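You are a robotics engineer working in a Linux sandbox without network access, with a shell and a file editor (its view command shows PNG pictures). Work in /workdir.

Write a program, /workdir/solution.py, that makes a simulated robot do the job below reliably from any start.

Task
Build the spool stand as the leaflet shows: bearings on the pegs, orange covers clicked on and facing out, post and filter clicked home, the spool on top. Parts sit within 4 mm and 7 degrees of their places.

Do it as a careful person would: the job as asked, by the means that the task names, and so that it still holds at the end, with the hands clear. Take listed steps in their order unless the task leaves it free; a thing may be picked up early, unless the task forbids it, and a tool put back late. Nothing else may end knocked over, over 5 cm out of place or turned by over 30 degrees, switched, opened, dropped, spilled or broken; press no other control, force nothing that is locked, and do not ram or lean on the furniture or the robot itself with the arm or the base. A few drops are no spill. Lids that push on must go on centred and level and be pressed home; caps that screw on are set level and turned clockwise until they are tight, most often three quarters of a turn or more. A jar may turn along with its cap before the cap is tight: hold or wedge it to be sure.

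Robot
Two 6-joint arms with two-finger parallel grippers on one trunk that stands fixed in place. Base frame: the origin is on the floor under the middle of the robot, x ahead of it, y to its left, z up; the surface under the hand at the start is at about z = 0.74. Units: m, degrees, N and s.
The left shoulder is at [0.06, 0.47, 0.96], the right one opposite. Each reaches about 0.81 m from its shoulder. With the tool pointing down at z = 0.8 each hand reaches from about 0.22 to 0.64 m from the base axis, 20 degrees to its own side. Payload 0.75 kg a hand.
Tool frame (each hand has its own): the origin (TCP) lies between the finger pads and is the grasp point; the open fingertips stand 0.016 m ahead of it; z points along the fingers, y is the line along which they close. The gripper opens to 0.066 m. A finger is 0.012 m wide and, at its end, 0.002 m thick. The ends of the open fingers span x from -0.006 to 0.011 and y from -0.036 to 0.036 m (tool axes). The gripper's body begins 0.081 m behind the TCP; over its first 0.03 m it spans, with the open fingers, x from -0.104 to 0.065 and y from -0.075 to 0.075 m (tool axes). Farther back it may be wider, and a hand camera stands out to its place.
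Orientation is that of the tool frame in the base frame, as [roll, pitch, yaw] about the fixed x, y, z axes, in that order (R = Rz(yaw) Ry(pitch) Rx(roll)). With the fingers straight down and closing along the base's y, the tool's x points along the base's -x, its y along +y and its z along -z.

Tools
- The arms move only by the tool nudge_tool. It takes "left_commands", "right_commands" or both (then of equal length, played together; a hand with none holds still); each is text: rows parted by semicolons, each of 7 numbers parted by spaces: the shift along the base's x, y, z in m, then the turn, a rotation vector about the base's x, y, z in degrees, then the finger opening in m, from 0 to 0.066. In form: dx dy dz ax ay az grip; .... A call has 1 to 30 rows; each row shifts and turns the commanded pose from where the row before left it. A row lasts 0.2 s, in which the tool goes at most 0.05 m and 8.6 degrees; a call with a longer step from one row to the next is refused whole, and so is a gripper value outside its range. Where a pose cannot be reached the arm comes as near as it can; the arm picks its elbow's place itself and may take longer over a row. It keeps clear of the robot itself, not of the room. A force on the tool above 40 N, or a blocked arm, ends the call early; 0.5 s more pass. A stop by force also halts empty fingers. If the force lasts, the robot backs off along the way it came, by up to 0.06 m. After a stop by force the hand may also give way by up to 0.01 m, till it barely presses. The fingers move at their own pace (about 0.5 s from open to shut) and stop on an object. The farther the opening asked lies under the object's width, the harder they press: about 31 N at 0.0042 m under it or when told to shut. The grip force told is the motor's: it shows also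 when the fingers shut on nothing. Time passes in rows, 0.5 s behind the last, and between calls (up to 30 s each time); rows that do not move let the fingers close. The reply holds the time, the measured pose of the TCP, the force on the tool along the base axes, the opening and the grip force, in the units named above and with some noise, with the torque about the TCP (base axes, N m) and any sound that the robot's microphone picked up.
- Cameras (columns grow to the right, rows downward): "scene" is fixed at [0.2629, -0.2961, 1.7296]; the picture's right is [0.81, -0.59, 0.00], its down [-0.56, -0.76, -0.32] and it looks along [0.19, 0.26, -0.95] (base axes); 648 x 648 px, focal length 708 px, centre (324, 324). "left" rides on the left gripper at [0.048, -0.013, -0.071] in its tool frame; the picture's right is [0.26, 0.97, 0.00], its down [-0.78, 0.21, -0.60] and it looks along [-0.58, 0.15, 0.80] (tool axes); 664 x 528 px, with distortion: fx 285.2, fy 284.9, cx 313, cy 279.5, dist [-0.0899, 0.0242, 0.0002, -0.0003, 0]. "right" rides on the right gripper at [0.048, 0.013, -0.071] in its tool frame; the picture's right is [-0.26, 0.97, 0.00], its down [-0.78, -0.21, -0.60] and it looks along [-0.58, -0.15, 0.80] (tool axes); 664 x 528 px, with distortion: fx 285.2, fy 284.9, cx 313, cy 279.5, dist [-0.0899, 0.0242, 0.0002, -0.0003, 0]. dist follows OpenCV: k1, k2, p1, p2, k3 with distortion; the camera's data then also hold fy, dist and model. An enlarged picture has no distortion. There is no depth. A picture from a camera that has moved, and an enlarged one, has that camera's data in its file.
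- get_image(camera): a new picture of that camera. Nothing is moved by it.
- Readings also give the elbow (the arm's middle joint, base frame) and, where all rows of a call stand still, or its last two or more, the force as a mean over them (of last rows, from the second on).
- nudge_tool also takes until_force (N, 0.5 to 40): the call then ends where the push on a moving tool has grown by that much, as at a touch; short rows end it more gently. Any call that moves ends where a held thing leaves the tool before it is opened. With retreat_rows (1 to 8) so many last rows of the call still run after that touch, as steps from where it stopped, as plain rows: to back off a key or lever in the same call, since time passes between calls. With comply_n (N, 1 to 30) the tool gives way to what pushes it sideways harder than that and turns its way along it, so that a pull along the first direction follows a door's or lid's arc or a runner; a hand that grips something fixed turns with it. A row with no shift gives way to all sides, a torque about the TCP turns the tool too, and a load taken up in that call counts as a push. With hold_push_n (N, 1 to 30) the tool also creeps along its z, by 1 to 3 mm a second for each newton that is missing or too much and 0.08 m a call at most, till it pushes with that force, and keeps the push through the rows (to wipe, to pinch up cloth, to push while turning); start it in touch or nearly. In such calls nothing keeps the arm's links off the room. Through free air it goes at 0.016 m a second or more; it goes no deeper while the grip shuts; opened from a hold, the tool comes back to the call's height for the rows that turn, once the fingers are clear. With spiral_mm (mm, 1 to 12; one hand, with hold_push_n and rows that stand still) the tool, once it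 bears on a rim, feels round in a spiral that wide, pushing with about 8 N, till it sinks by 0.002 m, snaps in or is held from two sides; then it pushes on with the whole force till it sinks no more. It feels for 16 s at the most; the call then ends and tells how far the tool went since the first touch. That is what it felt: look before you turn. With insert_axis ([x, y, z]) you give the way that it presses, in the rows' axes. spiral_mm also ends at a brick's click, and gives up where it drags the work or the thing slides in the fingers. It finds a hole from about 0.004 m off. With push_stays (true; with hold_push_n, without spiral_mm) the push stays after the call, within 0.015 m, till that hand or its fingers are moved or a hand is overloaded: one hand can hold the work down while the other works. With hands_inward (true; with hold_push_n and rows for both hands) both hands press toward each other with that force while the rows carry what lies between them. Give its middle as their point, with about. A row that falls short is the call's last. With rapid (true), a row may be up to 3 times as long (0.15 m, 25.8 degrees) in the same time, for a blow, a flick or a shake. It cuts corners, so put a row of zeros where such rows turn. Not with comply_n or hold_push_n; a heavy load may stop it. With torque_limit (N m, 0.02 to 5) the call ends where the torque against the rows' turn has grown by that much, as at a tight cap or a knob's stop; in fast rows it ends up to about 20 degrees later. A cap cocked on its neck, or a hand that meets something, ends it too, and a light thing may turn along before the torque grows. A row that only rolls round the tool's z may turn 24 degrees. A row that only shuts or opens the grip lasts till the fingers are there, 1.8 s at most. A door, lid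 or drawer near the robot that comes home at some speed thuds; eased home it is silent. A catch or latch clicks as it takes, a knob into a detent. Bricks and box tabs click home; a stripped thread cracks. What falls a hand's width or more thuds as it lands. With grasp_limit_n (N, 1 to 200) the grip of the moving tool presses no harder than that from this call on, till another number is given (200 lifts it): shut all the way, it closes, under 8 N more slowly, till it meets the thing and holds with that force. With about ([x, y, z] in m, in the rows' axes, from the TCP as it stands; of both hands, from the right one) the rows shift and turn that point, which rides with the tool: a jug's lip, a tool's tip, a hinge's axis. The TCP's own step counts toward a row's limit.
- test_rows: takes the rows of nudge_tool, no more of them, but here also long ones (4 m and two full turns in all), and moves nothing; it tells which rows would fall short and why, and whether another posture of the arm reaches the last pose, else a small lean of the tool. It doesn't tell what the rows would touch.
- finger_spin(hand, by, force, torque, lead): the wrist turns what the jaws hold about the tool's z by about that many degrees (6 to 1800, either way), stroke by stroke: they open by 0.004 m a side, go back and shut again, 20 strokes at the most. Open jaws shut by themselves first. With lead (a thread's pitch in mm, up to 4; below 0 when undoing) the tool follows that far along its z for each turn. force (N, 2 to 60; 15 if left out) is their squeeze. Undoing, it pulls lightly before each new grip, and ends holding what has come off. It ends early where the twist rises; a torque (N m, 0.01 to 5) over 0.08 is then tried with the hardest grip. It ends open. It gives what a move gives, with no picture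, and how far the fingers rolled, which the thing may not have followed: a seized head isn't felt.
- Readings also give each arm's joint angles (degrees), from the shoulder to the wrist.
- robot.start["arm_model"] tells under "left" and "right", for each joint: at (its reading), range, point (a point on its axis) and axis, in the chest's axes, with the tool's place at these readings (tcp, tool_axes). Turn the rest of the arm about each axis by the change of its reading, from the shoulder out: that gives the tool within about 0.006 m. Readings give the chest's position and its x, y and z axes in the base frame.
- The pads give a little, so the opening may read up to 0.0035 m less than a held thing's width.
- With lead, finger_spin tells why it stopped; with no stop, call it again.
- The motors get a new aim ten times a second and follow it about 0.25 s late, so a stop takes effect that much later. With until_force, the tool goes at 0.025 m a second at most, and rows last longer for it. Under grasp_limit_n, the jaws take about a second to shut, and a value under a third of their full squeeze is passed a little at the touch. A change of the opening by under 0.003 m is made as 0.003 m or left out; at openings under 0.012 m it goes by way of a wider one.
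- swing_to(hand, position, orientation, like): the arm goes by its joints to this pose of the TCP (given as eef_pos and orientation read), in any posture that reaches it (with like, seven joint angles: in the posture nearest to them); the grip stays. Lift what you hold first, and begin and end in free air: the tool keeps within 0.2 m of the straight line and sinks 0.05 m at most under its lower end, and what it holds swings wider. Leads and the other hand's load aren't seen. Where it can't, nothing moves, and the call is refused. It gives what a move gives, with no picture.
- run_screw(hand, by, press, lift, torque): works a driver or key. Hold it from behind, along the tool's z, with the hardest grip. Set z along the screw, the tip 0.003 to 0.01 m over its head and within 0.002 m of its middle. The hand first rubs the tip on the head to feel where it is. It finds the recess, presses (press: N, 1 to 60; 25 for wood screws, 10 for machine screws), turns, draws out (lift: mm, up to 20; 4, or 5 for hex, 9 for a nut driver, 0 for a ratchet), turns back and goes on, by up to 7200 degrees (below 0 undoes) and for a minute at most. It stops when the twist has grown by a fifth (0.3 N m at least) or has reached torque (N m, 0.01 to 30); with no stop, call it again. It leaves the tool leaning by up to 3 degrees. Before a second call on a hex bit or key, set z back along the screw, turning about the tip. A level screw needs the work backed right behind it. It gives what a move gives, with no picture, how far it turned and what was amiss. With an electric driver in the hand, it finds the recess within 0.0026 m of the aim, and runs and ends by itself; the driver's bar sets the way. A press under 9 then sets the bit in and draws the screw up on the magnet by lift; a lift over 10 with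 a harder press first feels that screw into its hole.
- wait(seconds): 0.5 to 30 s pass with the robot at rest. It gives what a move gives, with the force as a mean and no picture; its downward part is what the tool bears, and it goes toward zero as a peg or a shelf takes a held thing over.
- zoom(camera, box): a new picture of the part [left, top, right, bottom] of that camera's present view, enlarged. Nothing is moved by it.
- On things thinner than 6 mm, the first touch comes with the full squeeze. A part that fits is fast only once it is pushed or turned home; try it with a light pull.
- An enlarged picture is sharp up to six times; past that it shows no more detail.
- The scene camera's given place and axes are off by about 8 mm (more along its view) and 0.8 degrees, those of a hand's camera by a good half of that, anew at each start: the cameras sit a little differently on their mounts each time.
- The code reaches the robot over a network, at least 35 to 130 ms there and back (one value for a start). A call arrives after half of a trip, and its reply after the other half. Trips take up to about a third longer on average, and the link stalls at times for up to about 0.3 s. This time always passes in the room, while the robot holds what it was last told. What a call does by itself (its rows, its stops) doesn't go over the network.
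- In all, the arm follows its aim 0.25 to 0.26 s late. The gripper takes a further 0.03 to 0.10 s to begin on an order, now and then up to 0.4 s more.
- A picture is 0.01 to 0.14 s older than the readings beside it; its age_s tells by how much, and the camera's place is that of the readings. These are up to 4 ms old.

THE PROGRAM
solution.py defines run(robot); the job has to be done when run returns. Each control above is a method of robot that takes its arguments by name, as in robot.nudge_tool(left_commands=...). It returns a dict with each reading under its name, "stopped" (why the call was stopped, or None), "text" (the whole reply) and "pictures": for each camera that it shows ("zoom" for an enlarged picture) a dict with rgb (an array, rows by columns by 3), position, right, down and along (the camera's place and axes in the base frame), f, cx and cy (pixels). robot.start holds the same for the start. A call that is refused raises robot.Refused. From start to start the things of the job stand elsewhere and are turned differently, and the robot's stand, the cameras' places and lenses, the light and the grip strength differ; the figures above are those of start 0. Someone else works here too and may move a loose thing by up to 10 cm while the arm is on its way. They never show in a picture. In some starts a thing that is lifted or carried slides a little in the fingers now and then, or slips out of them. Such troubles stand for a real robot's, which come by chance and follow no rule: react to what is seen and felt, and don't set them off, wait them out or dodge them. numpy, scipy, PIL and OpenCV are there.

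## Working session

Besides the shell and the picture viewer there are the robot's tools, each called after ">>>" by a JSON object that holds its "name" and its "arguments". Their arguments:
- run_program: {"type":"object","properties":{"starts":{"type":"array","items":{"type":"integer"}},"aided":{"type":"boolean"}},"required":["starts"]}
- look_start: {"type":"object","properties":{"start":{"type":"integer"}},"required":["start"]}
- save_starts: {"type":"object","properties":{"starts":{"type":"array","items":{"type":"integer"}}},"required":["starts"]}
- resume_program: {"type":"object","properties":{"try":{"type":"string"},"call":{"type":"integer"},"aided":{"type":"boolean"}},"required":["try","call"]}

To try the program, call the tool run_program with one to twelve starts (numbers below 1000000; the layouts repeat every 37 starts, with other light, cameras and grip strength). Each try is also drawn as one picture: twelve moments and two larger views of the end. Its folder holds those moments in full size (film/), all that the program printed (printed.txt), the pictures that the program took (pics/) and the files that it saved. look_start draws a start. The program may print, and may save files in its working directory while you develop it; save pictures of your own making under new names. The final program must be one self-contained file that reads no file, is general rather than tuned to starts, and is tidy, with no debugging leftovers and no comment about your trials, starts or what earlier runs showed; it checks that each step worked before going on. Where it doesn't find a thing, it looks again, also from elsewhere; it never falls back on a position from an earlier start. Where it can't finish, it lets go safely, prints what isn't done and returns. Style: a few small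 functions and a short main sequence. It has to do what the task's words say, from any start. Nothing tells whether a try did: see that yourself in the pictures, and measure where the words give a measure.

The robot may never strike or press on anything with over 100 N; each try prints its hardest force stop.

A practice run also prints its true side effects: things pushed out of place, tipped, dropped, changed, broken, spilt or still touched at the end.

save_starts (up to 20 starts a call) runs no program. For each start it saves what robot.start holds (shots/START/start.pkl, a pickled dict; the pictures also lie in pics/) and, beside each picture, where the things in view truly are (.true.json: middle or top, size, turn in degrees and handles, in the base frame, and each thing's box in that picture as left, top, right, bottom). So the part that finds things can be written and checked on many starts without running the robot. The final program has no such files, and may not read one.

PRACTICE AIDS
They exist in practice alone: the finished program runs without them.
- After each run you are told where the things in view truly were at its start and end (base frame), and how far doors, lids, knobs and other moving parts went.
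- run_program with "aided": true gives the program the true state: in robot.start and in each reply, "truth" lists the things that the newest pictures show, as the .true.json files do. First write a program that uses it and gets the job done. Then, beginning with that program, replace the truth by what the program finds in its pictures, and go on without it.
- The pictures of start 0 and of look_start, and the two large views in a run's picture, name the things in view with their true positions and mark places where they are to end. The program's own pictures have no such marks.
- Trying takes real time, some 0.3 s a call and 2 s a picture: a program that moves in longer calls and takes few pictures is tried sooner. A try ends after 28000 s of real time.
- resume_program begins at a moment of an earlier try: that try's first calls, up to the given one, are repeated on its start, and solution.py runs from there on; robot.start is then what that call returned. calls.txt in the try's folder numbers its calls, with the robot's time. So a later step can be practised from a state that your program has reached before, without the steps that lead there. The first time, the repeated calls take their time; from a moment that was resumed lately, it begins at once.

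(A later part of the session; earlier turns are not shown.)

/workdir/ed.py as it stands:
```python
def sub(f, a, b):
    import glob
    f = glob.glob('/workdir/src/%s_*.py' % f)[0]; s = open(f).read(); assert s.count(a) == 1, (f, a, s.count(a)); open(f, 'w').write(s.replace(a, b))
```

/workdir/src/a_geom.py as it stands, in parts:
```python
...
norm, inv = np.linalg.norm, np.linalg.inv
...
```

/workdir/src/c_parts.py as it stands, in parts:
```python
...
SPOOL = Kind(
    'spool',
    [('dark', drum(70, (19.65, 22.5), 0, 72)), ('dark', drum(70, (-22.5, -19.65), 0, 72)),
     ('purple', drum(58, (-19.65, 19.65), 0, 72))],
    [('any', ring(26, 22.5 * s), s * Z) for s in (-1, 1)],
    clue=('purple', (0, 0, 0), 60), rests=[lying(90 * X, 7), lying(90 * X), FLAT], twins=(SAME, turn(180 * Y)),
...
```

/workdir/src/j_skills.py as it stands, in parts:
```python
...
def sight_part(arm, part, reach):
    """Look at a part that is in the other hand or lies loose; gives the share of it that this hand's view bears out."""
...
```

```bash
cd /workdir && cat src/g_*.py src/h_*.py
```

```text
# ---------------------------------------------------------------- planning

NEAREST = 345  # Nothing is put nearer to the robot than this, for the table ends a little nearer.


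class Trouble(Exception):
    """A step has not worked."""


def hand(T, opening):
    return [Body(fingers(round(opening)), T), Body(PALM, T)]


def backed(T, distance):
    return T @ pose(-distance * Z)


def bottom(bodies):
    return min(apply(body.pose, body.shape.corners)[:, 2].min() for body in bodies)


def room(bodies, obstacles, limit):
    """How far bodies stay from the table and the obstacles, at most the limit."""
    return clearance(bodies, obstacles, min(limit, bottom(bodies) - TABLE))


def hidden(part, eye, others):
    """The share of a part that other bodies hide from an eye."""
    points = apply(part.pose, part.shape.skin[::1 + len(part.shape.skin) // 60])
    return np.any([other.shape.hides(apply(inv(other.pose), eye), apply(inv(other.pose), points)) for other in others], 0).mean()


def crowding(free):
    return 6 * np.exp(-free / 1.5) if free > 1.0 else np.inf


def cheapest(options, extra_cost, count, slack=0.0):
    """The best few of (cost, option), with an extra cost that is only worked out where it can matter."""
    best = []
    for cost, option in sorted(options, key=lambda o: o[0])[:3000]:
        if cost + slack >= (best[-1][0] if len(best) == count else np.inf):
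            break
        cost += extra_cost(option)
        if cost < np.inf:
            best = sorted([*best, (cost, option)], key=lambda o: o[0])[:count]
    return best


def choose(ranked, purpose):
    """The first of some (cost, option)."""
    if not ranked or ranked[0][0] == np.inf:
        raise Trouble(f'there is no way to {purpose}')
    return ranked[0][1]


class Grasp:
    """A pose of the tool in a part's axes and the part's width there; closing may twist the part."""

    def __init__(self, tool, width, twist=0, plain=None):
        self.tool, self.width, self.twist, self.plain = tool, width, twist, tool if plain is None else plain
        self.original = self
        self.opening = 66 if twist else min(66, width + 12)

    def on(self, part):
        T = part.pose @ self.tool
        return turn(self.twist * Z, (T @ PADS)[:3, 3]) @ T

    def twin(self, twin):
        grasp = Grasp(twin @ self.tool, self.width, 0, twin @ self.plain)
        grasp.original = self
        return grasp

    def slipped(self, tool):
        return Grasp(tool, self.width, 0, self.plain)

    def squared(self):
        """The nearest tool pose at which both pads lie flat on the part."""
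        pads, axis = self.tool @ PADS, self.plain[:3, 1]
        z, at = pads[:3, 2], pads[:3, 3]
        return facing(z - axis * (z @ axis), axis, at - axis * ((at - self.plain[:3, 3]) @ axis)) @ inv(PADS)


@functools.cache
def grasps(kind):
    """All (cost, grasp) in which the hand touches a part with its fingertips alone."""
    found = {}
    for (point, axis, width), sign, swing, depth in itertools.product(kind.pinches, (1, -1), range(0, 360, 15), kind.depths):
        tool = pose(point) @ turn(swing * axis) @ facing(X if axis[2] > 0.5 else Z, sign * axis) @ pose([-3.6, 0, depth - 16])
        if clearance(hand(tool, width + 8), [Body(kind, SAME)], 4) > 3.3:
            edge_on = kind is BEARING and max(0, 3 - 6 * abs(unit(apply(tool, EYE))[2]))
            for grasp in map(Grasp(tool, width).twin, kind.twins):
                found[tuple((grasp.tool + 0.0123).round(1).flat)] = 1.5 / (depth + 1) + edge_on, grasp
    return list(found.values())


def posture(side, T):
    """A cost of a tool pose near the table, least with the fingers straight down and the joints at ease."""
    return (angle(T[:3, 2], -Z) / 45) ** 2 + strain(side, T) if T[2, 2] < -0.45 else np.inf


def unsteadiness(side, T):
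    """A cost of fine work with the arm stretched or the wrist nearly straight."""
    return max(0, norm((T[:3, 3] - shoulder(side))[:2]) - 600) / 40 + max(0, 40 - backward(side, T)[4]) / 15


def access(side, T, opening, obstacles):
    """The cost of bringing a hand to a pose along its fingers."""
    free = min(room(hand(backed(T, distance), opening), obstacles, 6) for distance in (0, 10, 30))
    return crowding(free) + 0.3 * strain(side, backed(T, 50))


def picks(side, part, choices, obstacles):
    """The best of the (cost, grasp) to pick a part up; closing on its flat sides may twist it into line."""
    options = [(cost + posture(side, grasp.on(part)) + abs(twist) / 5, grasp)
               for cost, plain in choices if abs((part.pose @ plain.tool)[2, 1]) < 0.3
               for twist in (range(-30, 31, 15) if part.shape in (FRAME, COVER) and abs((plain.tool @ PADS)[0, 3]) < 20 else [0])
               for grasp in [Grasp(plain.tool, plain.width, twist)]]

    def extra_cost(grasp):
        T = grasp.on(part)
        closing = [Body(fingers(round(width)), T) for width in np.arange(grasp.width, grasp.opening, 8)]
        return (access(side, T, grasp.opening, obstacles) + crowding(clearance(hand(T, grasp.opening), [part], 6))
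                + (np.inf if clearance(closing, obstacles, 1) < 0.5 else 0))
    return cheapest(options, extra_cost, 120, 0.5)


def drags(part, obstacles):
    """The best (cost, (side, tool pose, way)) to drag a part with the shut fingertips on top of it."""
    options = []
    for (point, *_), side, lean, roll in itertools.product(part.shape.pinches, (1, -1), range(0, 51, 10), range(0, 360, 45)):
        spot = apply(part.pose, point)
        while part.shape.distance(apply(inv(part.pose), [spot]), 3) < 3:
            spot += Z
        outward = unit((spot - shoulder(side)) * [1, 1, 0])
        T = facing(np.tan(np.radians(lean)) * outward - Z, outward, spot) @ turn(roll * Z) @ pose([-3.6, 0, -16])
        cost = posture(side, T) if spot[2] < TABLE + 55 else np.inf
        options += [(cost + norm((spot + way)[:2] - [400, -250 * side]) / 20, (side, T, way))
                    for way in ring(70, 0, sides=12) if way[0] > min(-1, NEAREST - part.middle[0])]

    def extra_cost(option):
        side, T, way = option
        free = [clearance([Body(part.shape, step @ part.pose), *hand(step @ T, 0)], obstacles, 30)
                for share in (0.3, 0.6, 1) for step in [pose(share * way + 2 * Z)]]
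        return access(side, backed(T, 4), 0, [part, *obstacles]) + crowding(min(free)) + (30 - free[-1]) / 5 + strain(side, pose(way) @ T)
    return cheapest(options, extra_cost, 1)


def free_spots(side, kind, grasp, obstacles):
    """The best (cost, tool pose) to put a part on the table, as nearly at rest as the grasp allows."""
    own, options = inv(grasp.tool), []
    for pitch, yaw in itertools.product(range(-60, 61, 15), range(-90, 91, 45)):
        T = turn(yaw * Z) @ turn(pitch * Y) @ facing(-Z, Y)
        foot, lowest = bottom([Body(kind, T @ own)]), bottom([Body(kind, T @ own), *hand(T, 66)])
        tilt = min(angle((T @ own @ twin)[2, :3], rest[2, :3]) + 5 * k for k, rest in enumerate(kind.rests) for twin in kind.twins)
        for x, y in itertools.product(range(NEAREST, 560, 30), range(-420, 300, 30)):
            spot = pose([x, y, TABLE + 2 - lowest] - apply(T @ own, kind.middle) * [1, 1, 0]) @ T
            options.append((posture(side, spot) + (tilt + foot - lowest) / 10 + np.hypot(x - 400, y) / 200, spot))
    return cheapest(options, lambda T: crowding(clearance([Body(kind, T @ own), *hand(T, 66)], obstacles, 80) / 10), 1)


def placings(side, holds, seat, obstacles, count):
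    """The best of the (cost, grasp) to put a part into its seat."""
    def extra_cost(grasp):
        start, end = (seat.goal(out) @ grasp.tool for out in (seat.depth + 8, seat.stop))
        return (access(side, end, grasp.width + 6, obstacles) + 0.3 * strain(side, start) + unsteadiness(side, end)
                + crowding(room(hand(start, grasp.width) + hand(end, grasp.width), obstacles, 6)))
    return cheapest([(cost + posture(side, seat.goal() @ grasp.tool), grasp) for cost, grasp in holds], extra_cost, count, 0.3)


def meeting(kind, side, first, second, obstacles):
    """The cost and the part's pose for a hand-over from the arm on this side."""
    sharing = crowding(clearance(hand(first.tool, first.opening), hand(second.tool, second.opening), 9) - 2)
    if sharing == np.inf:
        return np.inf, None
    sharing += 4 * hidden(Body(kind, SAME), apply(backed(second.tool, 25), EYE), hand(first.tool, first.width))
    a, b = first.tool[:3, 2], second.tool[:3, 2]
    own = facing(a + b + 0.01 * first.tool[:3, 0], side * (a - b), (first.tool[:3, 3] + second.tool[:3, 3]) / 2)
    options = []
    for at, pitch, yaw in itertools.product([(400, 30, 890), (380, 0, 960)], range(-60, 61, 30), (-25, 0, 25)):
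        P = pose(at) @ turn(yaw * Z) @ turn(pitch * Y) @ facing(-Z, Y) @ inv(own)
        options.append((strain(side, P @ first.tool) + strain(-side, P @ second.tool) + (pitch / 90) ** 2 + (at[2] - 890) / 100, P))
    best = cheapest(options, lambda P: crowding(room(hand(P @ first.tool, 66) + hand(P @ second.tool, 66), obstacles, 30) - 20), 1)
    return (sharing + best[0][0] / 3, best[0][1]) if best else (np.inf, None)


def hand_over_cost(kind, side, holds, takes, obstacles, later=lambda grasp: 0.0):
    """The cost and the two grasps of the best hand-over between two lists of (cost, grasp)."""
    between = np.degrees(np.arccos(0.99999 * np.inner(*([grasp.tool[:3, 2] for _, grasp in them] for them in (holds, takes)))))
    costs = np.add.outer([cost for cost, _ in holds], [cost for cost, _ in takes]) + 2 + ((between - 130) / 60) ** 2
    options = [(costs[i, j], (holds[i][1], takes[j][1])) for i, j in zip(*np.nonzero(between > 80))]

    def extra_cost(pair):
        cost = meeting(kind, side, *pair, obstacles)[0]
        return cost + later(pair[1].original) if cost < np.inf else cost
    return (cheapest(options, extra_cost, 1, 0.7) or [(np.inf, (None, None))])[0]


def route(holds, choices, seat, obstacles):
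    """From lists of (cost, grasp) for each side: the side and grasp that lead to a seat most easily.

    The third value is the grasp with which the other hand has to take over, or None.
    """
    kind, found = seat.kind, [(np.inf, None)]
    holds = {side: own for side, own in holds.items() if own}
    for side, own in holds.items():
        alike = {grasp.twin(twin): (cost, grasp) for cost, grasp in own for twin in kind.twins}
        for cost, best in placings(side, [(cost, twin) for twin, (cost, _) in alike.items()], seat, obstacles, 1):
            found.append((cost, (side, alike[best][1], None)))
    if min(cost for cost, _ in found) < 5:
        return min(found, key=lambda o: o[0])
    last = {side: [(cost, grasp.twin(twin)) for cost, grasp in placings(side, choices, seat, obstacles, 10)
                   for twin in kind.twins] for side in (1, -1)}
    for side, own in holds.items():
        if last[-side]:
            cost, pair = hand_over_cost(kind, side, own[:40], last[-side], obstacles)
            found.append((cost, (side, *pair)))
    for side, own in holds.items():
        if last[side] and min(cost for cost, _ in found) > (least := last[side][0][0] + 2.5) + own[0][0] + 4:
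            cost, pair = hand_over_cost(kind, side, own[:5], choices, obstacles, functools.cache(
                lambda grasp: hand_over_cost(kind, -side, [(0, grasp)], last[side], obstacles)[0] - least))
            found.append((cost + least, (side, *pair)))
    return min(found, key=lambda o: o[0])


class Seat:
    """Where a kind of part belongs on another; it goes in against that one's z axis.

    Measured from home, the part first touches at depth, is surely in at bite, and is let go at stop.
    play is how far it may shift and turn in there.
    """

    def __init__(self, kind, on, at, depth=0, bite=0, stop=0, play=(0.2, 0.2, 2, 1, 1, 1)):
        self.kind, self.on, self.at = kind, on, at
        self.depth, self.bite, self.stop, self.play = depth, bite, stop, play
        self.part, self.done, self.tried, self.drags = None, False, [], 0

    def choices(self):
        """The (cost, grasp) for its part, dearer where they are like ones that have been tried in vain."""
        costs, choices = zip(*grasps(self.kind))
        tools = np.array([grasp.tool for grasp in choices])
        for grasp in self.tried:
            apart = np.min([norm((tools - twin @ grasp.tool) * [60, 60, 60, 1], axis=(1, 2)) for twin in self.kind.twins], 0)
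            costs += np.exp(-apart / 40)
        return list(zip(costs, choices))

    def goal(self, out=0.0):
        return self.on.part.pose @ pose(out * Z) @ self.at

    def miss(self, part):
        """How far a part stands out of this seat, and how far it is off to the side where it has to go in."""
        off = gap(self.at, inv(self.on.part.pose) @ part.pose)
        reach = {FRAME: 25, COVER: 40, POST: 8, FILTER: 6, SPOOL: 45}.get(self.kind, 0)
        return off[2], norm([*off[:2], reach * np.radians(off[5])])


def leaflet_steps(base):
    frames = [Seat(FRAME, base, facing(s * X, Z, (9.75 * s, 0, 49.5)), 18, 3, 0, (0.7, 0.7, 1, 2.5, 0.7, 1)) for s in (1, -1)]
    rollers = [seat for frame in frames for seat in [
        *(Seat(BEARING, frame, pose((x, 0, 10.5)), 13.5, 12.4, 10) for x in (-40, 40)), Seat(COVER, frame, pose(15.45 * Z), 5, 2.1, 1)]]
    post = Seat(POST, base, pose((0, -96.3, 15.4)), 14, 11)
    return [*frames, *rollers, post, Seat(FILTER, post, pose(58 * Z), 10.5, 7.5), Seat(SPOOL, base, facing(X, Z, (0, 0, 119.9)), 4, 2, 0, [2] * 6)]


def hardest_step(at, obstacles):
    """The cost of the seat that is hardest to reach with the base at this pose."""
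    base = Seat(BASE, None, SAME)
    base.part = Body(BASE, at)
    bodies, costs = [base.part, *obstacles], []
    for seat in leaflet_steps(base):
        costs.append(min((cost for side in (1, -1) for cost, _ in placings(side, grasps(seat.kind), seat, bodies, 1)), default=99))
        seat.part = Body(seat.kind, seat.goal())
        bodies.append(seat.part)
    return max(costs)


def handy_place(base, obstacles):
    """Where the base should stand: where it is, or up to 32 mm from there if that brings its seats within reach."""
    if hardest_step(base.pose, obstacles) < 4:
        return base.pose
    options = []
    for way, yaw in itertools.product([0 * X, *ring(32, 0, sides=8)], (0, -15, 15)):
        T = pose(way) @ turn(yaw * Z, base.middle) @ base.pose
        options.append((crowding(clearance([Body(BASE, T)], obstacles, 50) / 5) + abs(yaw) / 50, T))
    best = cheapest(options, lambda T: hardest_step(T, obstacles), 1)
    return best[0][1] if best else base.pose


# -------------------------------------------------------------------- arms

# How far each joint's aim has to lead it before it moves, and how far a move of it then scatters.
PLAY = np.array([0.15, 0.8, 0.4, 0.16, 0.18, 0.12])
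SCATTER = np.array([0.1, 0.13, 0.2, 0.13, 0.2, 0.2])
# Degrees that each joint gives per N m.
SOFTNESS = np.array([1.3, 0.22, 0.25, 0.6, 0.45, 1.0])
DETOURS = [(0, 0), (0, 40), (0, 90), (0, 160), (120, 40), (0, 240)]


class Arm:
    """One arm with its gripper and camera. Poses and joint angles are the true ones, as far as known."""

    def __init__(self, cell, name, side):
        self.cell, self.name, self.side = cell, name, side
        self.offsets = self.usual_offsets = np.zeros(6)
        self.held = self.grasp = self.picked_at = self.table_colour = None
        self.opening, self.doubt = 66, 1.0
        self.read(cell.robot.start)
        self.aim = self.reading - sag(side, self.q)
        self.lens = {key: value for key, value in cell.robot.start['pictures'][name].items() if key != 'rgb'}
        self.mount = inv(self.pose) @ facing(self.lens['along'], self.lens['down'], 1000 * self.lens['position'])

    def read(self, reply):
        axes = Rotation.from_euler('xyz', reply[self.name + '_orientation'], degrees=True).as_matrix()
        self.reading = backward(self.side, pose(1000 * np.array(reply[self.name + '_eef_pos']), axes))
        self.width, self.force = 1000 * reply[self.name + '_width'], np.array(reply[self.name + '_ft_force'])
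        if self.held:
            self.held.pose = self.pose @ inv(self.grasp.tool)

    @property
    def q(self):
        return self.reading + self.offsets

    @property
    def pose(self):
        return forward(self.side, self.q)

    @property
    def other(self):
        return next(arm for arm in self.cell.arms if arm is not self)

    def correct(self, seen):
        """Take over the tool's pose as it was seen; that holds till the arm travels on."""
        self.offsets, self.doubt = backward(self.side, seen) - self.reading, 0.25
        if self.held:
            self.grasp = self.grasp.slipped(inv(self.held.pose) @ self.pose)

    def bodies(self, q=None):
        """Hand, forearm and what is held, now or at other joint angles."""
        chain = links(self.side, self.q if q is None else q)
        load = [Body(self.held.shape, chain[-1] @ inv(self.grasp.tool))] if self.held else []
        return [*hand(chain[-1], self.width), Body(WRIST, chain[3]), *load]

    def send(self, aims, rest=1):
        """Lead the motors' aim through these joint angles; gives the last reply."""
        rows = []
        for aim in aims:
            for q in np.linspace(self.aim, aim, int(abs(aim - self.aim).max() / 4) + 2)[1:]:
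                step = gap(forward(self.side, self.aim), forward(self.side, q))
                parts = int(max(norm(step[:3]) / 45, norm(step[3:]) / 8)) + 1
                rows += [step / parts] * parts
                self.aim = q
        rows = [' '.join(f'{v:.6f}' for v in (*row[:3] / 1000, *row[3:], self.opening / 1000)) for row in rows + [np.zeros(6)] * rest]
        for k in range(0, len(rows), 30):
            reply = self.cell.robot.nudge_tool(**{self.name + '_commands': ';'.join(rows[k:k + 30])})
            for arm in self.cell.arms:
                arm.read(reply)
            self.cell.snaps += any(sound in reply['text'] for sound in ('snap', 'click'))
            if reply['stopped'] or 'out of reach' in reply['text']:
                self.aim = self.reading - sag(self.side, self.q)
                raise Trouble(f'the {self.name} arm fell short: {reply["stopped"] or "out of reach"}')
        if self.held and abs(self.width + 1 - self.grasp.width) > 4:
            raise Trouble(f'the {self.held.shape.name} has slipped in the {self.name} hand')
        return reply

    def follow(self, stops, learn=1.0):
        """Go through these joint angles, leading each joint by its play, and learn from the miss."""
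        aims, q = [], self.q
        for stop in stops:
            lead = PLAY * np.sign(np.round(stop - q, 2))
            aims += [q + lead, stop + lead]
            q = stop
        reply = self.send([aim - self.offsets - sag(self.side, aim) for aim in aims])
        self.aim = self.aim + learn * (lead != 0) * np.clip(self.q - q, -3, 3)
        return reply

    def slide(self, goal, learn=0.6):
        """Take the tool to a pose on a straight line."""
        start, step = self.pose, gap(self.pose, goal)
        n = int(max(norm(step[:3]) / 30, norm(step[3:]) / 10)) + 1
        return self.follow([backward(self.side, moved(start, step * (k + 1) / n)) for k in range(n)], learn)

    def settle(self, goal, tolerance, tries=8, spot=SAME, weights=np.diag([1, 1, 1, 0.6, 0.6, 0.6]), learn=0.4):
        """Bring a spot that rides with the tool close to a pose, each time with as few joints as will do."""
        for _ in range(tries):
            miss = weights @ gap(self.pose @ spot, goal)
            if norm(miss) < tolerance or miss[2] < 0 and self.force[2] > 20:
                break
            J = weights @ np.array([gap(self.pose @ spot, forward(self.side, self.q + 0.01 * e) @ spot) for e in np.eye(6)]).T / 0.01
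            options = []
            for used in itertools.product((0, 1), repeat=6):
                step = np.linalg.solve((J * used).T @ (J * used) + 0.05 * np.eye(6), (J * used).T @ miss)
                left = norm(miss - J @ step)
                options.append((left > 0.6 * norm(miss), left ** 2 + norm(J * used * SCATTER) ** 2, step))
            self.follow([self.q + min(options, key=lambda o: o[:2])[2]], learn)

    def bear_down(self, goal, spot, force):
        """Keep the tool at a pose and lead each joint so that a spot that rides with it presses straight down."""
        q = backward(self.side, goal)
        heights = np.array([(forward(self.side, q + step) @ spot)[2, 3] for step in np.eye(7, 6)])
        torques = force * np.degrees(heights[6] - heights[:6]) / 1000
        self.send([q - self.offsets - sag(self.side, q) + SOFTNESS * torques + PLAY * np.clip(torques, -1, 1)])

    def travel(self, goal):
        """Take the tool to a pose through free air, over what is in the way."""
        obstacles = self.cell.obstacles(self.held) + self.other.bodies()
        ends = self.q, backward(self.side, goal)
        at_ends = min(free - 0.3 * abs(free) - 1 for q in ends for free in [room(self.bodies(q), obstacles, 40)])
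        for margin, detours in itertools.product((25, 12), sorted(itertools.product(DETOURS, repeat=2), key=np.sum)):
            between = [np.clip(backward(self.side, pose([0, -self.side * aside, up]) @ T), *LIMITS.T)
                       for (aside, up), T in zip(detours, (self.pose, goal)) if up]
            stops = [ends[0], *between, ends[1]]
            path = np.vstack([np.linspace(a, b, int(norm((b - a) * [1, 1, 1, 0.4, 0.4, 0.25]) / 1.5) + 2) for a, b in zip(stops, stops[1:])])
            if all(room(self.bodies(q), obstacles, 30) >= min(margin, at_ends) for q in np.r_[path[3::7], path]):
                self.offsets, self.doubt = self.usual_offsets, 1.0
                return self.follow(stops[1:])
        raise Trouble(f'the {self.name} arm has no free way')

    def grip(self, opening):
        self.opening = opening
        return self.send([], rest=3)

    def picture(self, points=None):
        """An undistorted picture, enlarged on some points."""
        frame = [0, 0, 664, 528]
        if points is not None:
            local = apply(inv(self.pose @ self.mount), points)
            rays = np.clip(local[:, :2] / np.maximum(local[:, 2:], 10), -1.3, 1.3)
            r2 = (rays ** 2).sum(1, keepdims=True)
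            pixels = self.lens['f'] * rays * (1 + self.lens['dist'][0] * r2 + self.lens['dist'][1] * r2 ** 2)
            middle = np.clip((pixels.min(0) + pixels.max(0)) / 2 + [self.lens['cx'], self.lens['cy']], 40, [624, 488])
            half = np.maximum(np.ptp(pixels, axis=0) / 2 + 4, 55)
            frame = np.clip(np.r_[middle - half, middle + half], 0, frame[2:] * 2).astype(int).tolist()
        return self.cell.robot.zoom(camera=self.name, box=frame)['pictures']['zoom']

    def learn_camera(self, pictures):
        """Learn the camera's tint from the table, and its true place from the open fingers."""
        self.table_colour = np.median(np.vstack([picture['rgb'][20:200].reshape(-1, 3) for picture in pictures[:2]]), 0)
        views = [View(picture, self.table_colour, self.mount, inv(self.mount), fingers(66)) for picture in pictures]
        own = Body(fingers(round(self.width)), SAME)
        own.pose = pose(align(views[0], [own], 14)[1])
        fit(views, [own], [Group([own], SAME, [6, 6, 6, 0.4, 0.4, 0.4])], 6)
        self.mount = inv(own.pose) @ self.mount

    def view(self, picture, reading):
        at = forward(self.side, reading + self.offsets) @ self.mount
        view = View(picture, self.table_colour, at, self.mount, fingers(round(self.width)))
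        view.arm, view.reading = self, reading
        return view

    def look(self, points=None):
        return self.view(self.picture(points), self.reading)
```

```bash
cd /workdir && cat src/i_*.py
```

```text
# -------------------------------------------------------------------- cell

STOCK = {BASE: 1, SPOOL: 1, LEAFLET: 1, RACK: 1, FRAME: 2, COVER: 2, FILTER: 1, BEARING: 4, POST: 1}
CARRIERS = {SPOOL: CHOCK, HELD_POST: HOLDER}
POSTS = [(330, 130, 1020), (280, 170, 980, -10), (420, 110, 980, 30), (400, 320, 1060, 30), (310, 380, 1000)]
FAR_POSTS = [(380, 0, 1000, 10), (520, 220, 1000, 20), (450, 520, 1020, 20), (270, 520, 1000, -5)]
# How a part may have slid or turned between the pads, as steps along and about the tool's axes, the likelier ones first.
SLIPS = [sign * size * np.eye(6)[axis] for axis, size in [
    (4, 8), (4, 16), (2, 4), (0, 5), (5, 9), (3, 9), (4, 27), (4, 40), (4, 55), (4, 70)] for sign in (1, -1)]


def looking_down(side, x, y, z, pitch=3):
    return pose([x, -side * y, z]) @ turn(-pitch * Y) @ facing(-Z, Y)


def around(body, margin):
    return apply(body.pose, box(*zip(body.shape.low - margin, body.shape.high + margin)))


def fit_load(arm, views, others):
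    """Find how the held part sits in the fingers, even if it has slipped; gives the group in which it may move on."""
    part, pads = arm.held, arm.pose @ PADS
    last = gap(SAME, inv(PADS) @ inv(arm.grasp.tool) @ arm.grasp.squared() @ PADS)
    part.pose = arm.pose @ inv(arm.grasp.squared())
    group = Group([part], pads, [2, 0.3, 2, 0.7, 6, 0.7])
    best_fit(views, part, group, [last, *SLIPS], others)
    return group


class Cell:
    """The robot and what it knows of the things on the table."""

    def __init__(self, robot):
        self.robot = robot
        self.arms = [Arm(self, 'left', -1), Arm(self, 'right', 1)]
        self.things, self.fixed, self.snaps = [], [STAND], 0
        self.base = Seat(BASE, None, SAME)
        self.seats = leaflet_steps(self.base)

    def arm(self, side):
        return self.arms[side > 0]

    def obstacles(self, *apart_from):
        return [body for body in self.things + self.fixed if body not in apart_from]

    def stand(self):
        """The base and all that is on it."""
        return [seat.part for seat in [self.base, *self.seats] if seat.part]

    def park(self, arm):
        spot = looking_down(arm.side, 290, 400, 1040)
        if norm(gap(arm.pose, spot)) > 15:
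            arm.opening = arm.opening if arm.held else 66
            arm.travel(spot)

    def look_round(self, arm, posts):
        """Views of the table from one hand; the first ones also show its camera's tint and true place."""
        shots = []
        for post in posts:
            arm.travel(looking_down(arm.side, *post))
            shots.append((arm.picture(), arm.reading))
        if arm.table_colour is None:
            arm.learn_camera([picture for picture, _ in shots])
        self.park(arm)
        return [arm.view(picture, reading) for picture, reading in shots]

    def survey(self, farther=False):
        """Look over the whole table and bring the list of things up to date."""
        for arm in self.arms:
            self.park(arm)
        views = [view for arm in self.arms for view in self.look_round(arm, POSTS + FAR_POSTS * farther)]
        if not any(seat.tried for seat in self.seats):
            calibrate(self.arms, views)
        if self.base.part:
            self.follow_stand(views)
        if any(arm.held for arm in self.arms):
            return
        for body in self.loose(*STOCK):
            if body.shape is not LEAFLET and confirm(views, body, self.obstacles(body)) < body.shape.sure:
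                self.things.remove(body)
        for usual, kind in itertools.product((True, False), STOCK):
            if self.missing(kind) and (usual or kind.pinches):
                self.search(views, kind, usual)
        self.base.part = self.base.part or next(iter(self.loose(BASE)), None)
        if self.fixed == [STAND] and self.loose(COVER) and self.loose(FRAME):
            leftmost = max(body.middle[1] for body in self.things if body.shape is not LEAFLET)
            self.fixed.append(Body(NEIGHBOUR, pose((leftmost + 110) * Y)))

    def follow_stand(self, views):
        """Find the base again, and see whether the last part put on it is still there."""
        base, *parts = self.stand()
        before = base.pose
        if confirm(views, base, self.obstacles(base)) < BASE.sure:
            base.pose = next((body.pose for share, body in find(views, BASE, BASE.rests, self.fixed) if share > BASE.sure), before)
        shift_all(parts, base.pose @ inv(before))

    def missing(self, kind):
        return STOCK[kind] - sum(body.shape is kind for body in self.things)

    def look_closer(self, views, body):
        """An enlarged view of a thing from the post that showed it best."""
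        best = max((Edges(view, body, self.obstacles()) for view in views), key=lambda e: e.scale * (e.count / (e.whole + 1)) ** 2).view
        self.park(best.arm.other)
        best.arm.travel(best.pose @ inv(best.mount))
        return best.arm.look(around(body, 20))

    def search(self, views, kind, usual):
        """Note the missing things of a kind that lie in the usual way, or else in any way; small ones get a closer look."""
        sought = HELD_POST if usual and kind is POST else kind

        def known():
            return [body for body in self.obstacles() if body.shape is not CARRIERS.get(sought)]
        for share, body in find(views, sought, sought.rests[:1 if usual else None], known())[:self.missing(kind) + 2]:
            if self.missing(kind) and sought.radius < 70:
                close, body = recognise(self.look_closer(views, body), views, body, known())
                share = (share + close) / 2
            if self.missing(kind) and share > max(0.4, sought.sure):
                self.note(body, usual)

    def note(self, body, usual):
        if usual and body.shape in CARRIERS:
            carrier = CARRIERS[body.shape]
            at = body.pose if carrier is HOLDER else facing(Z, body.pose[:3, 2], [*body.pose[:2, 3], TABLE])
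            self.things = [thing for thing in self.things if thing.shape is not carrier] + [Body(carrier, at)]
        self.things.append(Body(POST, body.pose @ pose(5.5 * Z)) if body.shape is HELD_POST else body)

    def loose(self, *kinds):
        taken = self.stand() + [arm.held for arm in self.arms]
        return [body for body in self.things if body.shape in kinds and body not in taken]

    def forget(self, part):
        if part in self.loose(*STOCK):
            self.things.remove(part)

    def observe(self, eyes, groups, points, reach):
        """Look at some points with one or both hands, and correct the groups, the hands and what they hold."""
        views = [arm.look(points) for arm in eyes]
        tips = [Body(view.fingers, arm.pose) for arm, view in zip(eyes, views)]
        loads = [arm.held for arm in eyes if arm.held]
        bodies = [*dict.fromkeys(body for group in groups for body in group.members), *loads]
        palms = {arm: Body(PALM, arm.pose) for arm in self.arms}
        others = [*self.obstacles(*bodies), *tips, *palms.values()]
        for arm, view in zip(eyes, views):
            if arm.held:
                groups = [*groups, fit_load(arm, [view, *(other for other in views if other is not view and reach < 5)], others)]
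        for arm, view, tip in zip(eyes, views, tips):
            own = [body for body in (view, tip, palms[arm], arm.held) if body]
            groups = [*groups, Group(own, arm.pose, arm.doubt * np.array([5, 5, 5, 2, 2, 2]))]
            for width in (reach, 8) if reach > 16 else [reach]:
                groups[-1].shift(-align(view, [body for body in bodies if body not in own], width, bodies + others)[1])
        edges = fit(views, bodies + tips * (reach < 5), groups, min(reach, 5), others)
        for arm, tip in zip(eyes, tips):
            arm.correct(tip.pose)
        return edges
```

```bash
cd /workdir && cat src/j_*.py src/k_*.py
```

```text
# ------------------------------------------------------------------ skills

def check_hold(arm):
    """Look how the part really sits in the fingers."""
    if support(arm.cell.observe([arm], [], around(arm.held, 8), 2), arm.held) < 0.35:
        raise Trouble(f'the {arm.held.shape.name} sits askew in the {arm.name} hand')


def withdraw(arm, opening):
    """Open the fingers and take them straight back."""
    arm.held = None
    arm.grip(min(66, opening))
    arm.slide(backed(arm.pose, 45))


def let_go(arm, opening):
    """Withdraw; a part that comes loose by that may tip over and has to be found anew."""
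    part = arm.held
    withdraw(arm, opening)
    arm.cell.forget(part)


def sight_part(arm, part, reach):
    """Look at a part that is in the other hand or lies loose; gives the share of it that this hand's view bears out."""
    cell = arm.cell
    if part is arm.other.held:
        edges = cell.observe([arm, arm.other], [], around(part, reach + 15), reach)
    else:
        both = [part] + [holder for holder in cell.loose(HOLDER) if norm(holder.pose[:3, 3] - part.pose[:3, 3]) < 15]
        points = np.vstack([around(body, reach + 3) for body in both])
        edges = cell.observe([arm], [Group(both, pose(part.middle), [6, 6, 0.5, 0.5, 0.5, 6])], points, reach)
    return support([e for e in edges if e.view.arm is arm], part)


def approach(arm, part, grasp):
    """Bring the open fingers to a part by sight."""
    arm.opening = grasp.opening
    arm.travel(backed(grasp.on(part), 50))
    for distance, reach, tries in ((22, 18, 2), (0, 5, 3), (0, 2, 6)):
        if sight_part(arm, part, reach) < 0.35:
            arm.cell.forget(part)
            raise Trouble(f'the {part.shape.name} is not where it was')
        goal = backed(grasp.on(part), distance)
        if norm(gap(arm.pose, goal)[:3]) > 4:
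            arm.slide(goal)
        if norm(gap(arm.pose, goal)[:3]) > 9:
            raise Trouble(f'the {arm.name} hand is held up on its way to the {part.shape.name}')
        arm.settle(goal, 1.2, tries)


def take(arm, part, grasp):
    approach(arm, part, grasp)
    arm.grip(0)
    if grasp.twist and arm.width > grasp.width + 2:
        arm.held, arm.grasp = part, Grasp(inv(part.pose) @ arm.pose, arm.width + 1)
    if abs(arm.width + 1 - grasp.width) > 3:
        raise Trouble(f'the grip on the {part.shape.name} missed')
    arm.held, arm.grasp = part, Grasp(grasp.tool, grasp.width)


def pick(arm, part, grasp):
    arm.cell.park(arm.other)
    take(arm, part, grasp)
    arm.picked_at = arm.pose
    arm.slide(pose(20 * Z) @ arm.pose)
    arm.slide(pose(35 * Z) @ arm.pose)
    check_hold(arm)


def hand_over(giver, grasp):
    cell, taker, part = giver.cell, giver.other, giver.held
    cell.park(taker)
    giver.travel(meeting(part.shape, giver.side, giver.grasp, grasp, cell.obstacles(part))[1] @ giver.grasp.tool)
    take(taker, part, grasp)
    withdraw(giver, giver.grasp.opening)
    cell.park(giver)
    check_hold(taker)


def set_down(arm):
    """Put the held part on a free spot of the table; the spool would roll, so it goes back where it came from."""
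    kind, spot = arm.held.shape, arm.picked_at
    if kind is not SPOOL:
        spot = choose(free_spots(arm.side, kind, arm.grasp, arm.cell.obstacles(arm.held)), f'set the {kind.name} down')
    arm.cell.park(arm.other)
    arm.travel(pose(45 * Z) @ spot)
    arm.slide(spot)
    let_go(arm, arm.grasp.opening)


def drag(cell, part):
    """Drag a part that can't be gripped where it lies to a freer place that is easier to reach."""
    side, T, way = choose(drags(part, cell.obstacles(part)), f'pick up a {part.shape.name}')
    arm, touch = cell.arm(side), Grasp(inv(part.pose) @ T, 0)
    touch.opening = 0
    cell.park(arm.other)
    approach(arm, part, touch)
    start = arm.pose
    for depth in range(4, 13, 2):
        arm.slide(pose(-depth * Z) @ start, 0)
        if arm.force[2] > 12:
            break
    for step in (way - depth * Z, way + 40 * Z):
        arm.slide(pose(step) @ start, 0)
    raise Trouble(f'the {part.shape.name} had to be dragged within reach first')


def slide_base(cell, goal):
    """Slide the empty base over the table by its block."""
    base = cell.base.part
    if norm(gap(base.pose, goal)) < 8:
        return
    options = [(cost + strain(side, goal @ grasp.tool), (cell.arm(side), grasp))
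               for side in (1, -1) for cost, grasp in picks(side, base, grasps(BASE), cell.obstacles(base))]
    arm, grasp = choose(sorted(options, key=lambda o: o[0]), 'slide the base')
    cell.park(arm.other)
    take(arm, base, grasp)
    arm.held, base.pose = None, goal
    arm.slide(pose(Z) @ goal @ grasp.tool, 0)
    withdraw(arm, 66)
    sight_stand(arm, 8, None, 20)


def pick_one(cell, seat, choices):
    """Pick up the easiest part for a seat, but first one that has fallen onto the base."""
    holds = {part: {side: picks(side, part, choices, cell.obstacles(part)) for side in (1, -1)} for part in cell.loose(seat.kind)}
    if not holds:
        raise Trouble(f'a {seat.kind.name} is not in sight')
    ease = {part: min(own[0][0] if own else 99 for own in holds[part].values()) for part in holds}
    part = min(holds, key=lambda part: ease[part] + 2 * clearance([part], [cell.base.part], 9))
    if ease[part] > (9 + 10 * seat.drags if bottom([part]) < TABLE + 3 else 50):
        seat.drags += 1
        drag(cell, part)
    plain = sorted(((own[0][0], (side, own[0][1])) for side, own in holds[part].items() if own), key=lambda o: o[0])
    side, grasp, *_ = route(holds[part], choices, seat, cell.obstacles(part))[1] or choose(plain, f'pick up a {seat.kind.name}')
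    seat.tried.append(grasp)
    pick(cell.arm(side), part, grasp)


def fetch(cell, seat):
    """Get a part into a hand, in a grasp that suits its seat; gives that hand."""
    choices = seat.choices()
    if not any(arm.held for arm in cell.arms):
        pick_one(cell, seat, choices)
    for _ in range(5):
        arm = next(arm for arm in cell.arms if arm.held)
        way = route({arm.side: [(0, arm.grasp)]}, choices, seat, cell.obstacles(arm.held))[1]
        if way is None:
            break
        if way[2] is None:
            return arm
        seat.tried.append(way[2])
        hand_over(arm, way[2])
    set_down(next(arm for arm in cell.arms if arm.held))
    raise Trouble(f'the {seat.kind.name} has to be taken in another way')


def watch(arm, seat):
    """Take the free hand's camera to where it sees a seat well, and from another side than the working hand's."""
    cell, worker = arm.cell, arm.other
    ready = Body(seat.kind, seat.goal(seat.depth + 2))
    tool = ready.pose @ worker.grasp.tool
    working = [body for T in (tool, backed(tool, 60), seat.goal() @ worker.grasp.tool) for body in hand(T, worker.width)]
    middle, others = seat.goal(seat.depth / 2)[:3, 3], cell.obstacles(worker.held, seat.on.part)
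    own_ray = unit(middle - (tool @ worker.mount)[:3, 3])
    options = []
    for heading, slope, distance in itertools.product(range(0, 360, 15), (15, 27, 40), (210, 280, 360, 450)):
        ray = (turn(heading * Z) @ turn(slope * Y))[:3, 0]
        T = facing(ray, -Z, middle - distance * ray) @ turn(15 * arm.side * Z) @ inv(arm.mount)
        options.append((strain(arm.side, T) + 3 * (ray @ own_ray) ** 2 + distance / 200, T))

    def extra_cost(T):
        return 8 * hidden(ready, (T @ arm.mount)[:3, 3], others + working[:2]) + crowding(room(hand(T, 66), others + working, 50) - 35)
    arm.opening = 66
    arm.travel(choose(cheapest(options, extra_cost, 1), f'watch the {seat.kind.name}'))


def loose_stand(cell, spread=4):
    """The ways in which the stand and the parts on it may have moved."""
    groups = [Group(cell.stand(), cell.base.part.pose, [spread, spread, 0, 0, 0, spread / 2])]
    for seat in cell.seats:
        if seat.part and (seat.kind is FRAME or not seat.done):
            groups.append(Group([seat.part, *(s.part for s in cell.seats if s.on is seat and s.part)], seat.part.pose, seat.play))
            if seat.done:
                groups[-1].total = off = gap(SAME, inv(seat.goal()) @ seat.part.pose)
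                groups[-1].move(np.clip(off / seat.play, -2.5, 2.5) * seat.play - off)
    return groups


def sight_stand(arm, spread, points, reach):
    """Look with one hand at where the stand is."""
    cell = arm.cell
    if support(cell.observe([arm], loose_stand(cell, spread), points, reach), *cell.stand()) < 0.3:
        raise Trouble('the base is not where it was')


def offer(arm, seat):
    """Bring the held part close in front of its seat, with the other hand watching."""
    cell, part = arm.cell, arm.held
    twins = [(0, arm.grasp.twin(twin)) for twin in part.shape.twins]
    arm.grasp = choose(placings(arm.side, twins, seat, cell.obstacles(part), 1), f'offer the {part.shape.name}')
    part.pose = arm.pose @ inv(arm.grasp.tool)
    cell.park(arm.other)
    arm.travel(pose(45 * Z) @ seat.goal(seat.depth + 8) @ arm.grasp.tool)
    view = arm.look()
    if sum(Edges(view, body, cell.obstacles()).border.sum() for body in cell.stand()) > 60:
        sight_stand(arm, 8, None, 20)
    watch(arm.other, seat)
    arm.slide(seat.goal(seat.depth + 6) @ arm.grasp.tool)
    sight_stand(arm.other, 0.5, around(cell.base.part, 30), 36)


def gauge(arm, seat, part, reach):
    """Look with both hands at how a part stands to its seat; gives how far it is out and aside."""
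    points = np.r_[around(part, reach + 4), around(Body(seat.kind, seat.goal()), reach + 12)]
    if support(arm.cell.observe([arm, arm.other], loose_stand(arm.cell), points, reach), part) < 0.3:
        raise Trouble(f'the {seat.kind.name} is not where it should be')
    return seat.miss(part)


def aim_at(arm, seat, out, tolerance, tries):
    """Settle the held part in line with its seat and this far out of it."""
    way = seat.on.part.pose[:3, 2]
    weights = np.diag([1, 1, 1] + 3 * [max(0.4, np.radians(seat.kind.radius))])
    weights[:3, :3] -= 0.5 * np.outer(way, way)
    weights[3:, 3:] += 1.2 * (seat.kind is COVER) * np.outer(way, way)
    lifted = max(0, seat.on.miss(seat.on.part)[0] - 0.7) if seat.on.kind is FRAME else 0
    free = max(out, seat.miss(arm.held)[0]) > seat.depth + 0.4
    arm.settle(pose(-lifted * Z) @ seat.goal(out), tolerance, tries, inv(arm.grasp.tool), weights, 0.4 if free else 0.1)


def start_in(arm, seat):
    """Line the held part up with its seat and feed it in by small steps, till the cameras show that it stays in."""
    inside, depths = 0, []
    for step in range(30):
        out, aside = gauge(arm, seat, arm.held, 3 if step else 4)
        inside, depths = inside + 1 if out < seat.bite and aside < 1.6 else 0, [*depths, out]
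        if inside > 1 and out < depths[-2] + 0.15:
            return
        if out > seat.depth + 4.5 or aside > 3:
            arm.slide(seat.goal(seat.depth + 3) @ arm.grasp.tool)
            aim_at(arm, seat, seat.depth + 3, 1, 4)
        elif aside > (1.0 if out > seat.depth + 2 else 1.6):
            aim_at(arm, seat, seat.depth + 0.5, 0.7, 6)
        elif not inside and step > 1 and np.ptp(depths[-3:]) < 0.5:
            aim_at(arm, seat, out + 1.5, 0.6, 5)
        else:
            aim_at(arm, seat, max(-2, out - max(2.5, step / 5, seat.depth - out)), 0.8, 2)
    raise Trouble(f'the {seat.kind.name} does not go in')


def press(arm, seat):
    """Push the held part straight down, harder and harder, till it snaps in."""
    for _ in range(3):
        arm.slide(seat.goal(2) @ arm.grasp.tool, 0)
        gauge(arm, seat, arm.held, 3)
        for force in range(4, 40, 4):
            arm.bear_down(seat.goal() @ arm.grasp.tool, inv(arm.grasp.tool), force)
            if arm.cell.snaps:
                return arm.slide(arm.pose, 0)
            if norm(arm.force) > 33:
                break
    raise Trouble(f'the {seat.kind.name} does not snap in')


def place(arm, seat):
    """Put the held part into its seat and let go of it, still pushing lightly so that it doesn't come loose."""
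    part = arm.held
    offer(arm, seat)
    arm.cell.snaps = 0
    try:
        start_in(arm, seat)
        if seat.kind in (POST, FILTER):
            press(arm, seat)
    except Trouble:
        arm.slide(seat.goal(seat.depth + 8) @ arm.grasp.tool)
        raise
    seat.part = part
    withdraw(arm, arm.grasp.width + (13 if seat.kind is COVER else 8))


def check_seated(arm, seat):
    """Make sure that a part that was let go is in its seat; if not, it counts as loose again."""
    try:
        out, aside = gauge(arm, seat, seat.part, 4)
        if out > seat.stop + 3 or aside > 3:
            raise Trouble(f'the {seat.kind.name} has not stayed in its seat')
    except Trouble:
        seat.part = None
        raise


def pinches(cell, seat, x, places):
    """Pinch a frame together with the part on its peg at x, at each (aside, deep) in turn; gives the widths.

    The stand is too light to push against, so the force has to stay between the fingers.
    """
    frame, part = seat.on.part, seat.part
    options = [(posture(arm.side, frame.pose @ tips @ inv(PADS)), (arm, tips))
               for arm in cell.arms for swing in range(-60, 61, 15) for sign in (1, -1)
               for tips in [pose(x * X) @ turn(swing * Z) @ facing(-Y, sign * Z)]]
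    arm, tips = choose(cheapest(options, lambda o: access(
        o[0].side, frame.pose @ o[1] @ inv(PADS), 40, cell.obstacles(*cell.stand())), 1), f'pinch the {seat.kind.name}')
    cell.park(arm.other)
    thick = apply(inv(frame.pose) @ part.pose, part.shape.corners)[:, 2].max()
    arm.opening = thick + 12

    def tool(aside, deep):
        return frame.pose @ pose((thick / 2 - 1) * Z) @ tips @ pose([aside - 3.6, 0, deep - 16])
    arm.travel(tool(0, -42))
    sight_stand(arm, 4, around(frame, 30), 12)
    arm.slide(tool(0, -18))
    for aside, deep in places:
        sight_stand(arm, 4, around(frame, 15), 4)
        arm.slide(tool(aside, -7))
        arm.slide(tool(aside, deep))
        arm.settle(tool(aside, deep), 1, 3)
        arm.grip(0)
        thick = arm.width + 1
        arm.grip(thick + 13)
        arm.slide(backed(arm.pose, 7 + deep))
        yield arm, thick


def squeeze_bearing(cell, seat):
    """Pinch a bearing flush with its peg's tip, then walk it home with pinches left and right of the peg."""
    for arm, thick in pinches(cell, seat, seat.at[0, 3], [(0, 4)] + [(10.5, 0), (-10.5, 0)] * 5):
        seat.part.pose = seat.goal(max(0, thick - 14.2))
        if thick < 14.8:
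            break
    arm.slide(backed(arm.pose, 40))
    if thick < 11:
        seat.part = None
    if not 11 < thick < 16:
        raise Trouble('the bearing is not home on its peg')


def squeeze_cover(cell, seat):
    """Pinch a cover midway between its pegs till it snaps on."""
    cell.snaps = 0
    for arm, thick in pinches(cell, seat, 0, [(0, 4), (0, 2), (0, 7), (12, 4), (-12, 4)]):
        if thick < 24.6 or cell.snaps:
            break
    arm.slide(backed(arm.pose, 40))
    if thick < 22:
        seat.part = None
    if not 22 < thick < 25.1:
        raise Trouble('the cover has not snapped on')


# -------------------------------------------------------------------- main

def mount(cell, seat):
    """Do what is left to do for one seat."""
    if not seat.part:
        arm = fetch(cell, seat)
        place(arm, seat)
        check_seated(arm, seat)
    if seat.kind is BEARING:
        squeeze_bearing(cell, seat)
    if seat.kind is COVER:
        squeeze_cover(cell, seat)
    if seat.kind is not FRAME:
        seat.part.pose = seat.goal()
    seat.done = True


def free_hands(cell, keep):
    """Take the hands clear after a trouble; a part stays in a hand only if it is to be kept and sits well."""
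    for arm in sorted(cell.arms, key=lambda arm: bool(arm.held)):
        with contextlib.suppress(Trouble):
            arm.grip(arm.opening)
        if not arm.held or arm.width < 3 or arm.other.held:
            let_go(arm, arm.width + 12 if arm.opening == 0 else arm.opening)
            continue
        arm.grasp.width = arm.width + 1
        arm.slide(pose(40 * Z) @ arm.pose)
        with contextlib.suppress(Trouble):
            if keep:
                check_hold(arm)
                continue
        set_down(arm)


def persist(cell, step, *subjects, tries=10):
    """Try a step till it works, with a fresh look over the table after each failure."""
    for attempt in range(tries):
        try:
            if attempt:
                free_hands(cell, keep=attempt % 3)
                cell.survey(farther=any(map(cell.missing, STOCK)))
            step(cell, *subjects)
            return True
        except (Trouble, cell.robot.Refused) as trouble:
            print(f'Trying again: {trouble}.')
    return False


def take_stock(cell):
    if not cell.things:
        cell.survey()
    for kind in filter(cell.missing, STOCK):
        raise Trouble(f'a {kind.name} is not in sight')


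def run(robot):
    cell = Cell(robot)
    persist(cell, take_stock, tries=3)
    if cell.base.part:
        persist(cell, slide_base, handy_place(cell.base.part, cell.obstacles(cell.base.part)), tries=3)
        all(persist(cell, mount, seat) for seat in cell.seats if not seat.done)
    with contextlib.suppress(Trouble, robot.Refused):
        if any(arm.held for arm in cell.arms):
            free_hands(cell, keep=False)
    for arm in cell.arms:
        with contextlib.suppress(Trouble, robot.Refused):
            cell.park(arm)
    left = [seat.kind.name for seat in cell.seats if not seat.done]
    print(f'Not done: {", ".join(left)}.' if left else 'The spool stand is built.')
```

```bash
cd /workdir && python3 - <<'EOF'
from ed import sub
sub('g', """        return off[2], norm([*off[:2], reach * np.radians(off[5])])
""", """        matters = (0.75, 0.3, 0.75) if self.kind is SPOOL else 1  # The spool rolls into place by itself.
        return off[2], norm(np.r_[off[:2], reach * np.radians(off[5])] * matters)
""")
sub('j', """    for distance, reach, tries in ((22, 18, 2), (0, 5, 3), (0, 2, 6)):
        if sight_part(arm, part, reach) < 0.35:
""", """    for distance, reach, least, tries in ((22, 18, 0.35, 2), (0, 5, 0.35, 3), (0, 2, 0.25, 6)):
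        if sight_part(arm, part, reach) < least:
""")
sub('i', '"""Find the base again, and see whether the last part put on it is still there."""', '"""Find the base again; what is on it goes with it."""')
EOF
cat mk.sh ov.sh lg.sh; cat dev/m14.py; ls runs | tail -30; df -h /workdir | tail -1
```

```text
#!/bin/bash
# mk.sh experiment.py [state.pkl]
cd /workdir; cat src/*.py dev/dbg2.py dev/$1 > solution.py
if [ -n "$2" ]; then python3 - "$2" >> solution.py <<'EOP'
import sys,base64
print('\nSTATE=%r\nSTATE_N=%s'%(base64.b64encode(open(sys.argv[1],'rb').read()).decode(),sys.argv[1][:-4].split('_')[-1]))
EOP
else echo -e "\nSTATE=None" >> solution.py; fi
python3 -c "import ast;ast.parse(open('solution.py').read())"
#!/bin/bash
for d in /workdir/runs/$1_*; do echo "== ${d##*/} $(tail -n1 $d/printed.txt | cut -c1-80)"; grep -h "DONE\|TROUBLE\|dev stop\|Error\|SET DOWN\|thud" $d/log.txt | sed 's/  */ /g' | cut -c1-${W:-130} | awk '/DONE/{printf "%s:%s ",$4,$1;d=1;next}{if(d)print ""; d=0; print}'; echo; done
#!/bin/bash
# lg.sh RUN[_startS] [from] [to] [all]: condensed log
f=$(ls -d /workdir/runs/$1*|head -1)/log.txt
if [ -n "$4" ]; then pat="joints allow\|stops so\|   T "; else pat="joints allow\|stops so\|settle\|  fit\|slide\|travel\|  hold\|   T \|  find"; fi
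grep -v "$pat" $f | awk -v a=${2:-0} -v b=${3:-99999} '($1+0>=a && $1+0<=b) || $1+0==0' | sed 's/  */ /g' | cut -c1-${W:-170}
MAXT[0] = 14
043_start5
043_start6
044_start19
045_start20
045_start21
045_start22
045_start23
045_start24
045_start25
045_start26
045_start3
046_start11
046_start13
046_start14
046_start23
046_start38
046_start39
046_start41
046_start44
046_start45
046_start47
046_start53
046_start9
047_start46
047_start48
047_start51
047_start60
047_start76
047_start78
047_start81
/dev/vda        252G  6.4G   75G   8% /
```

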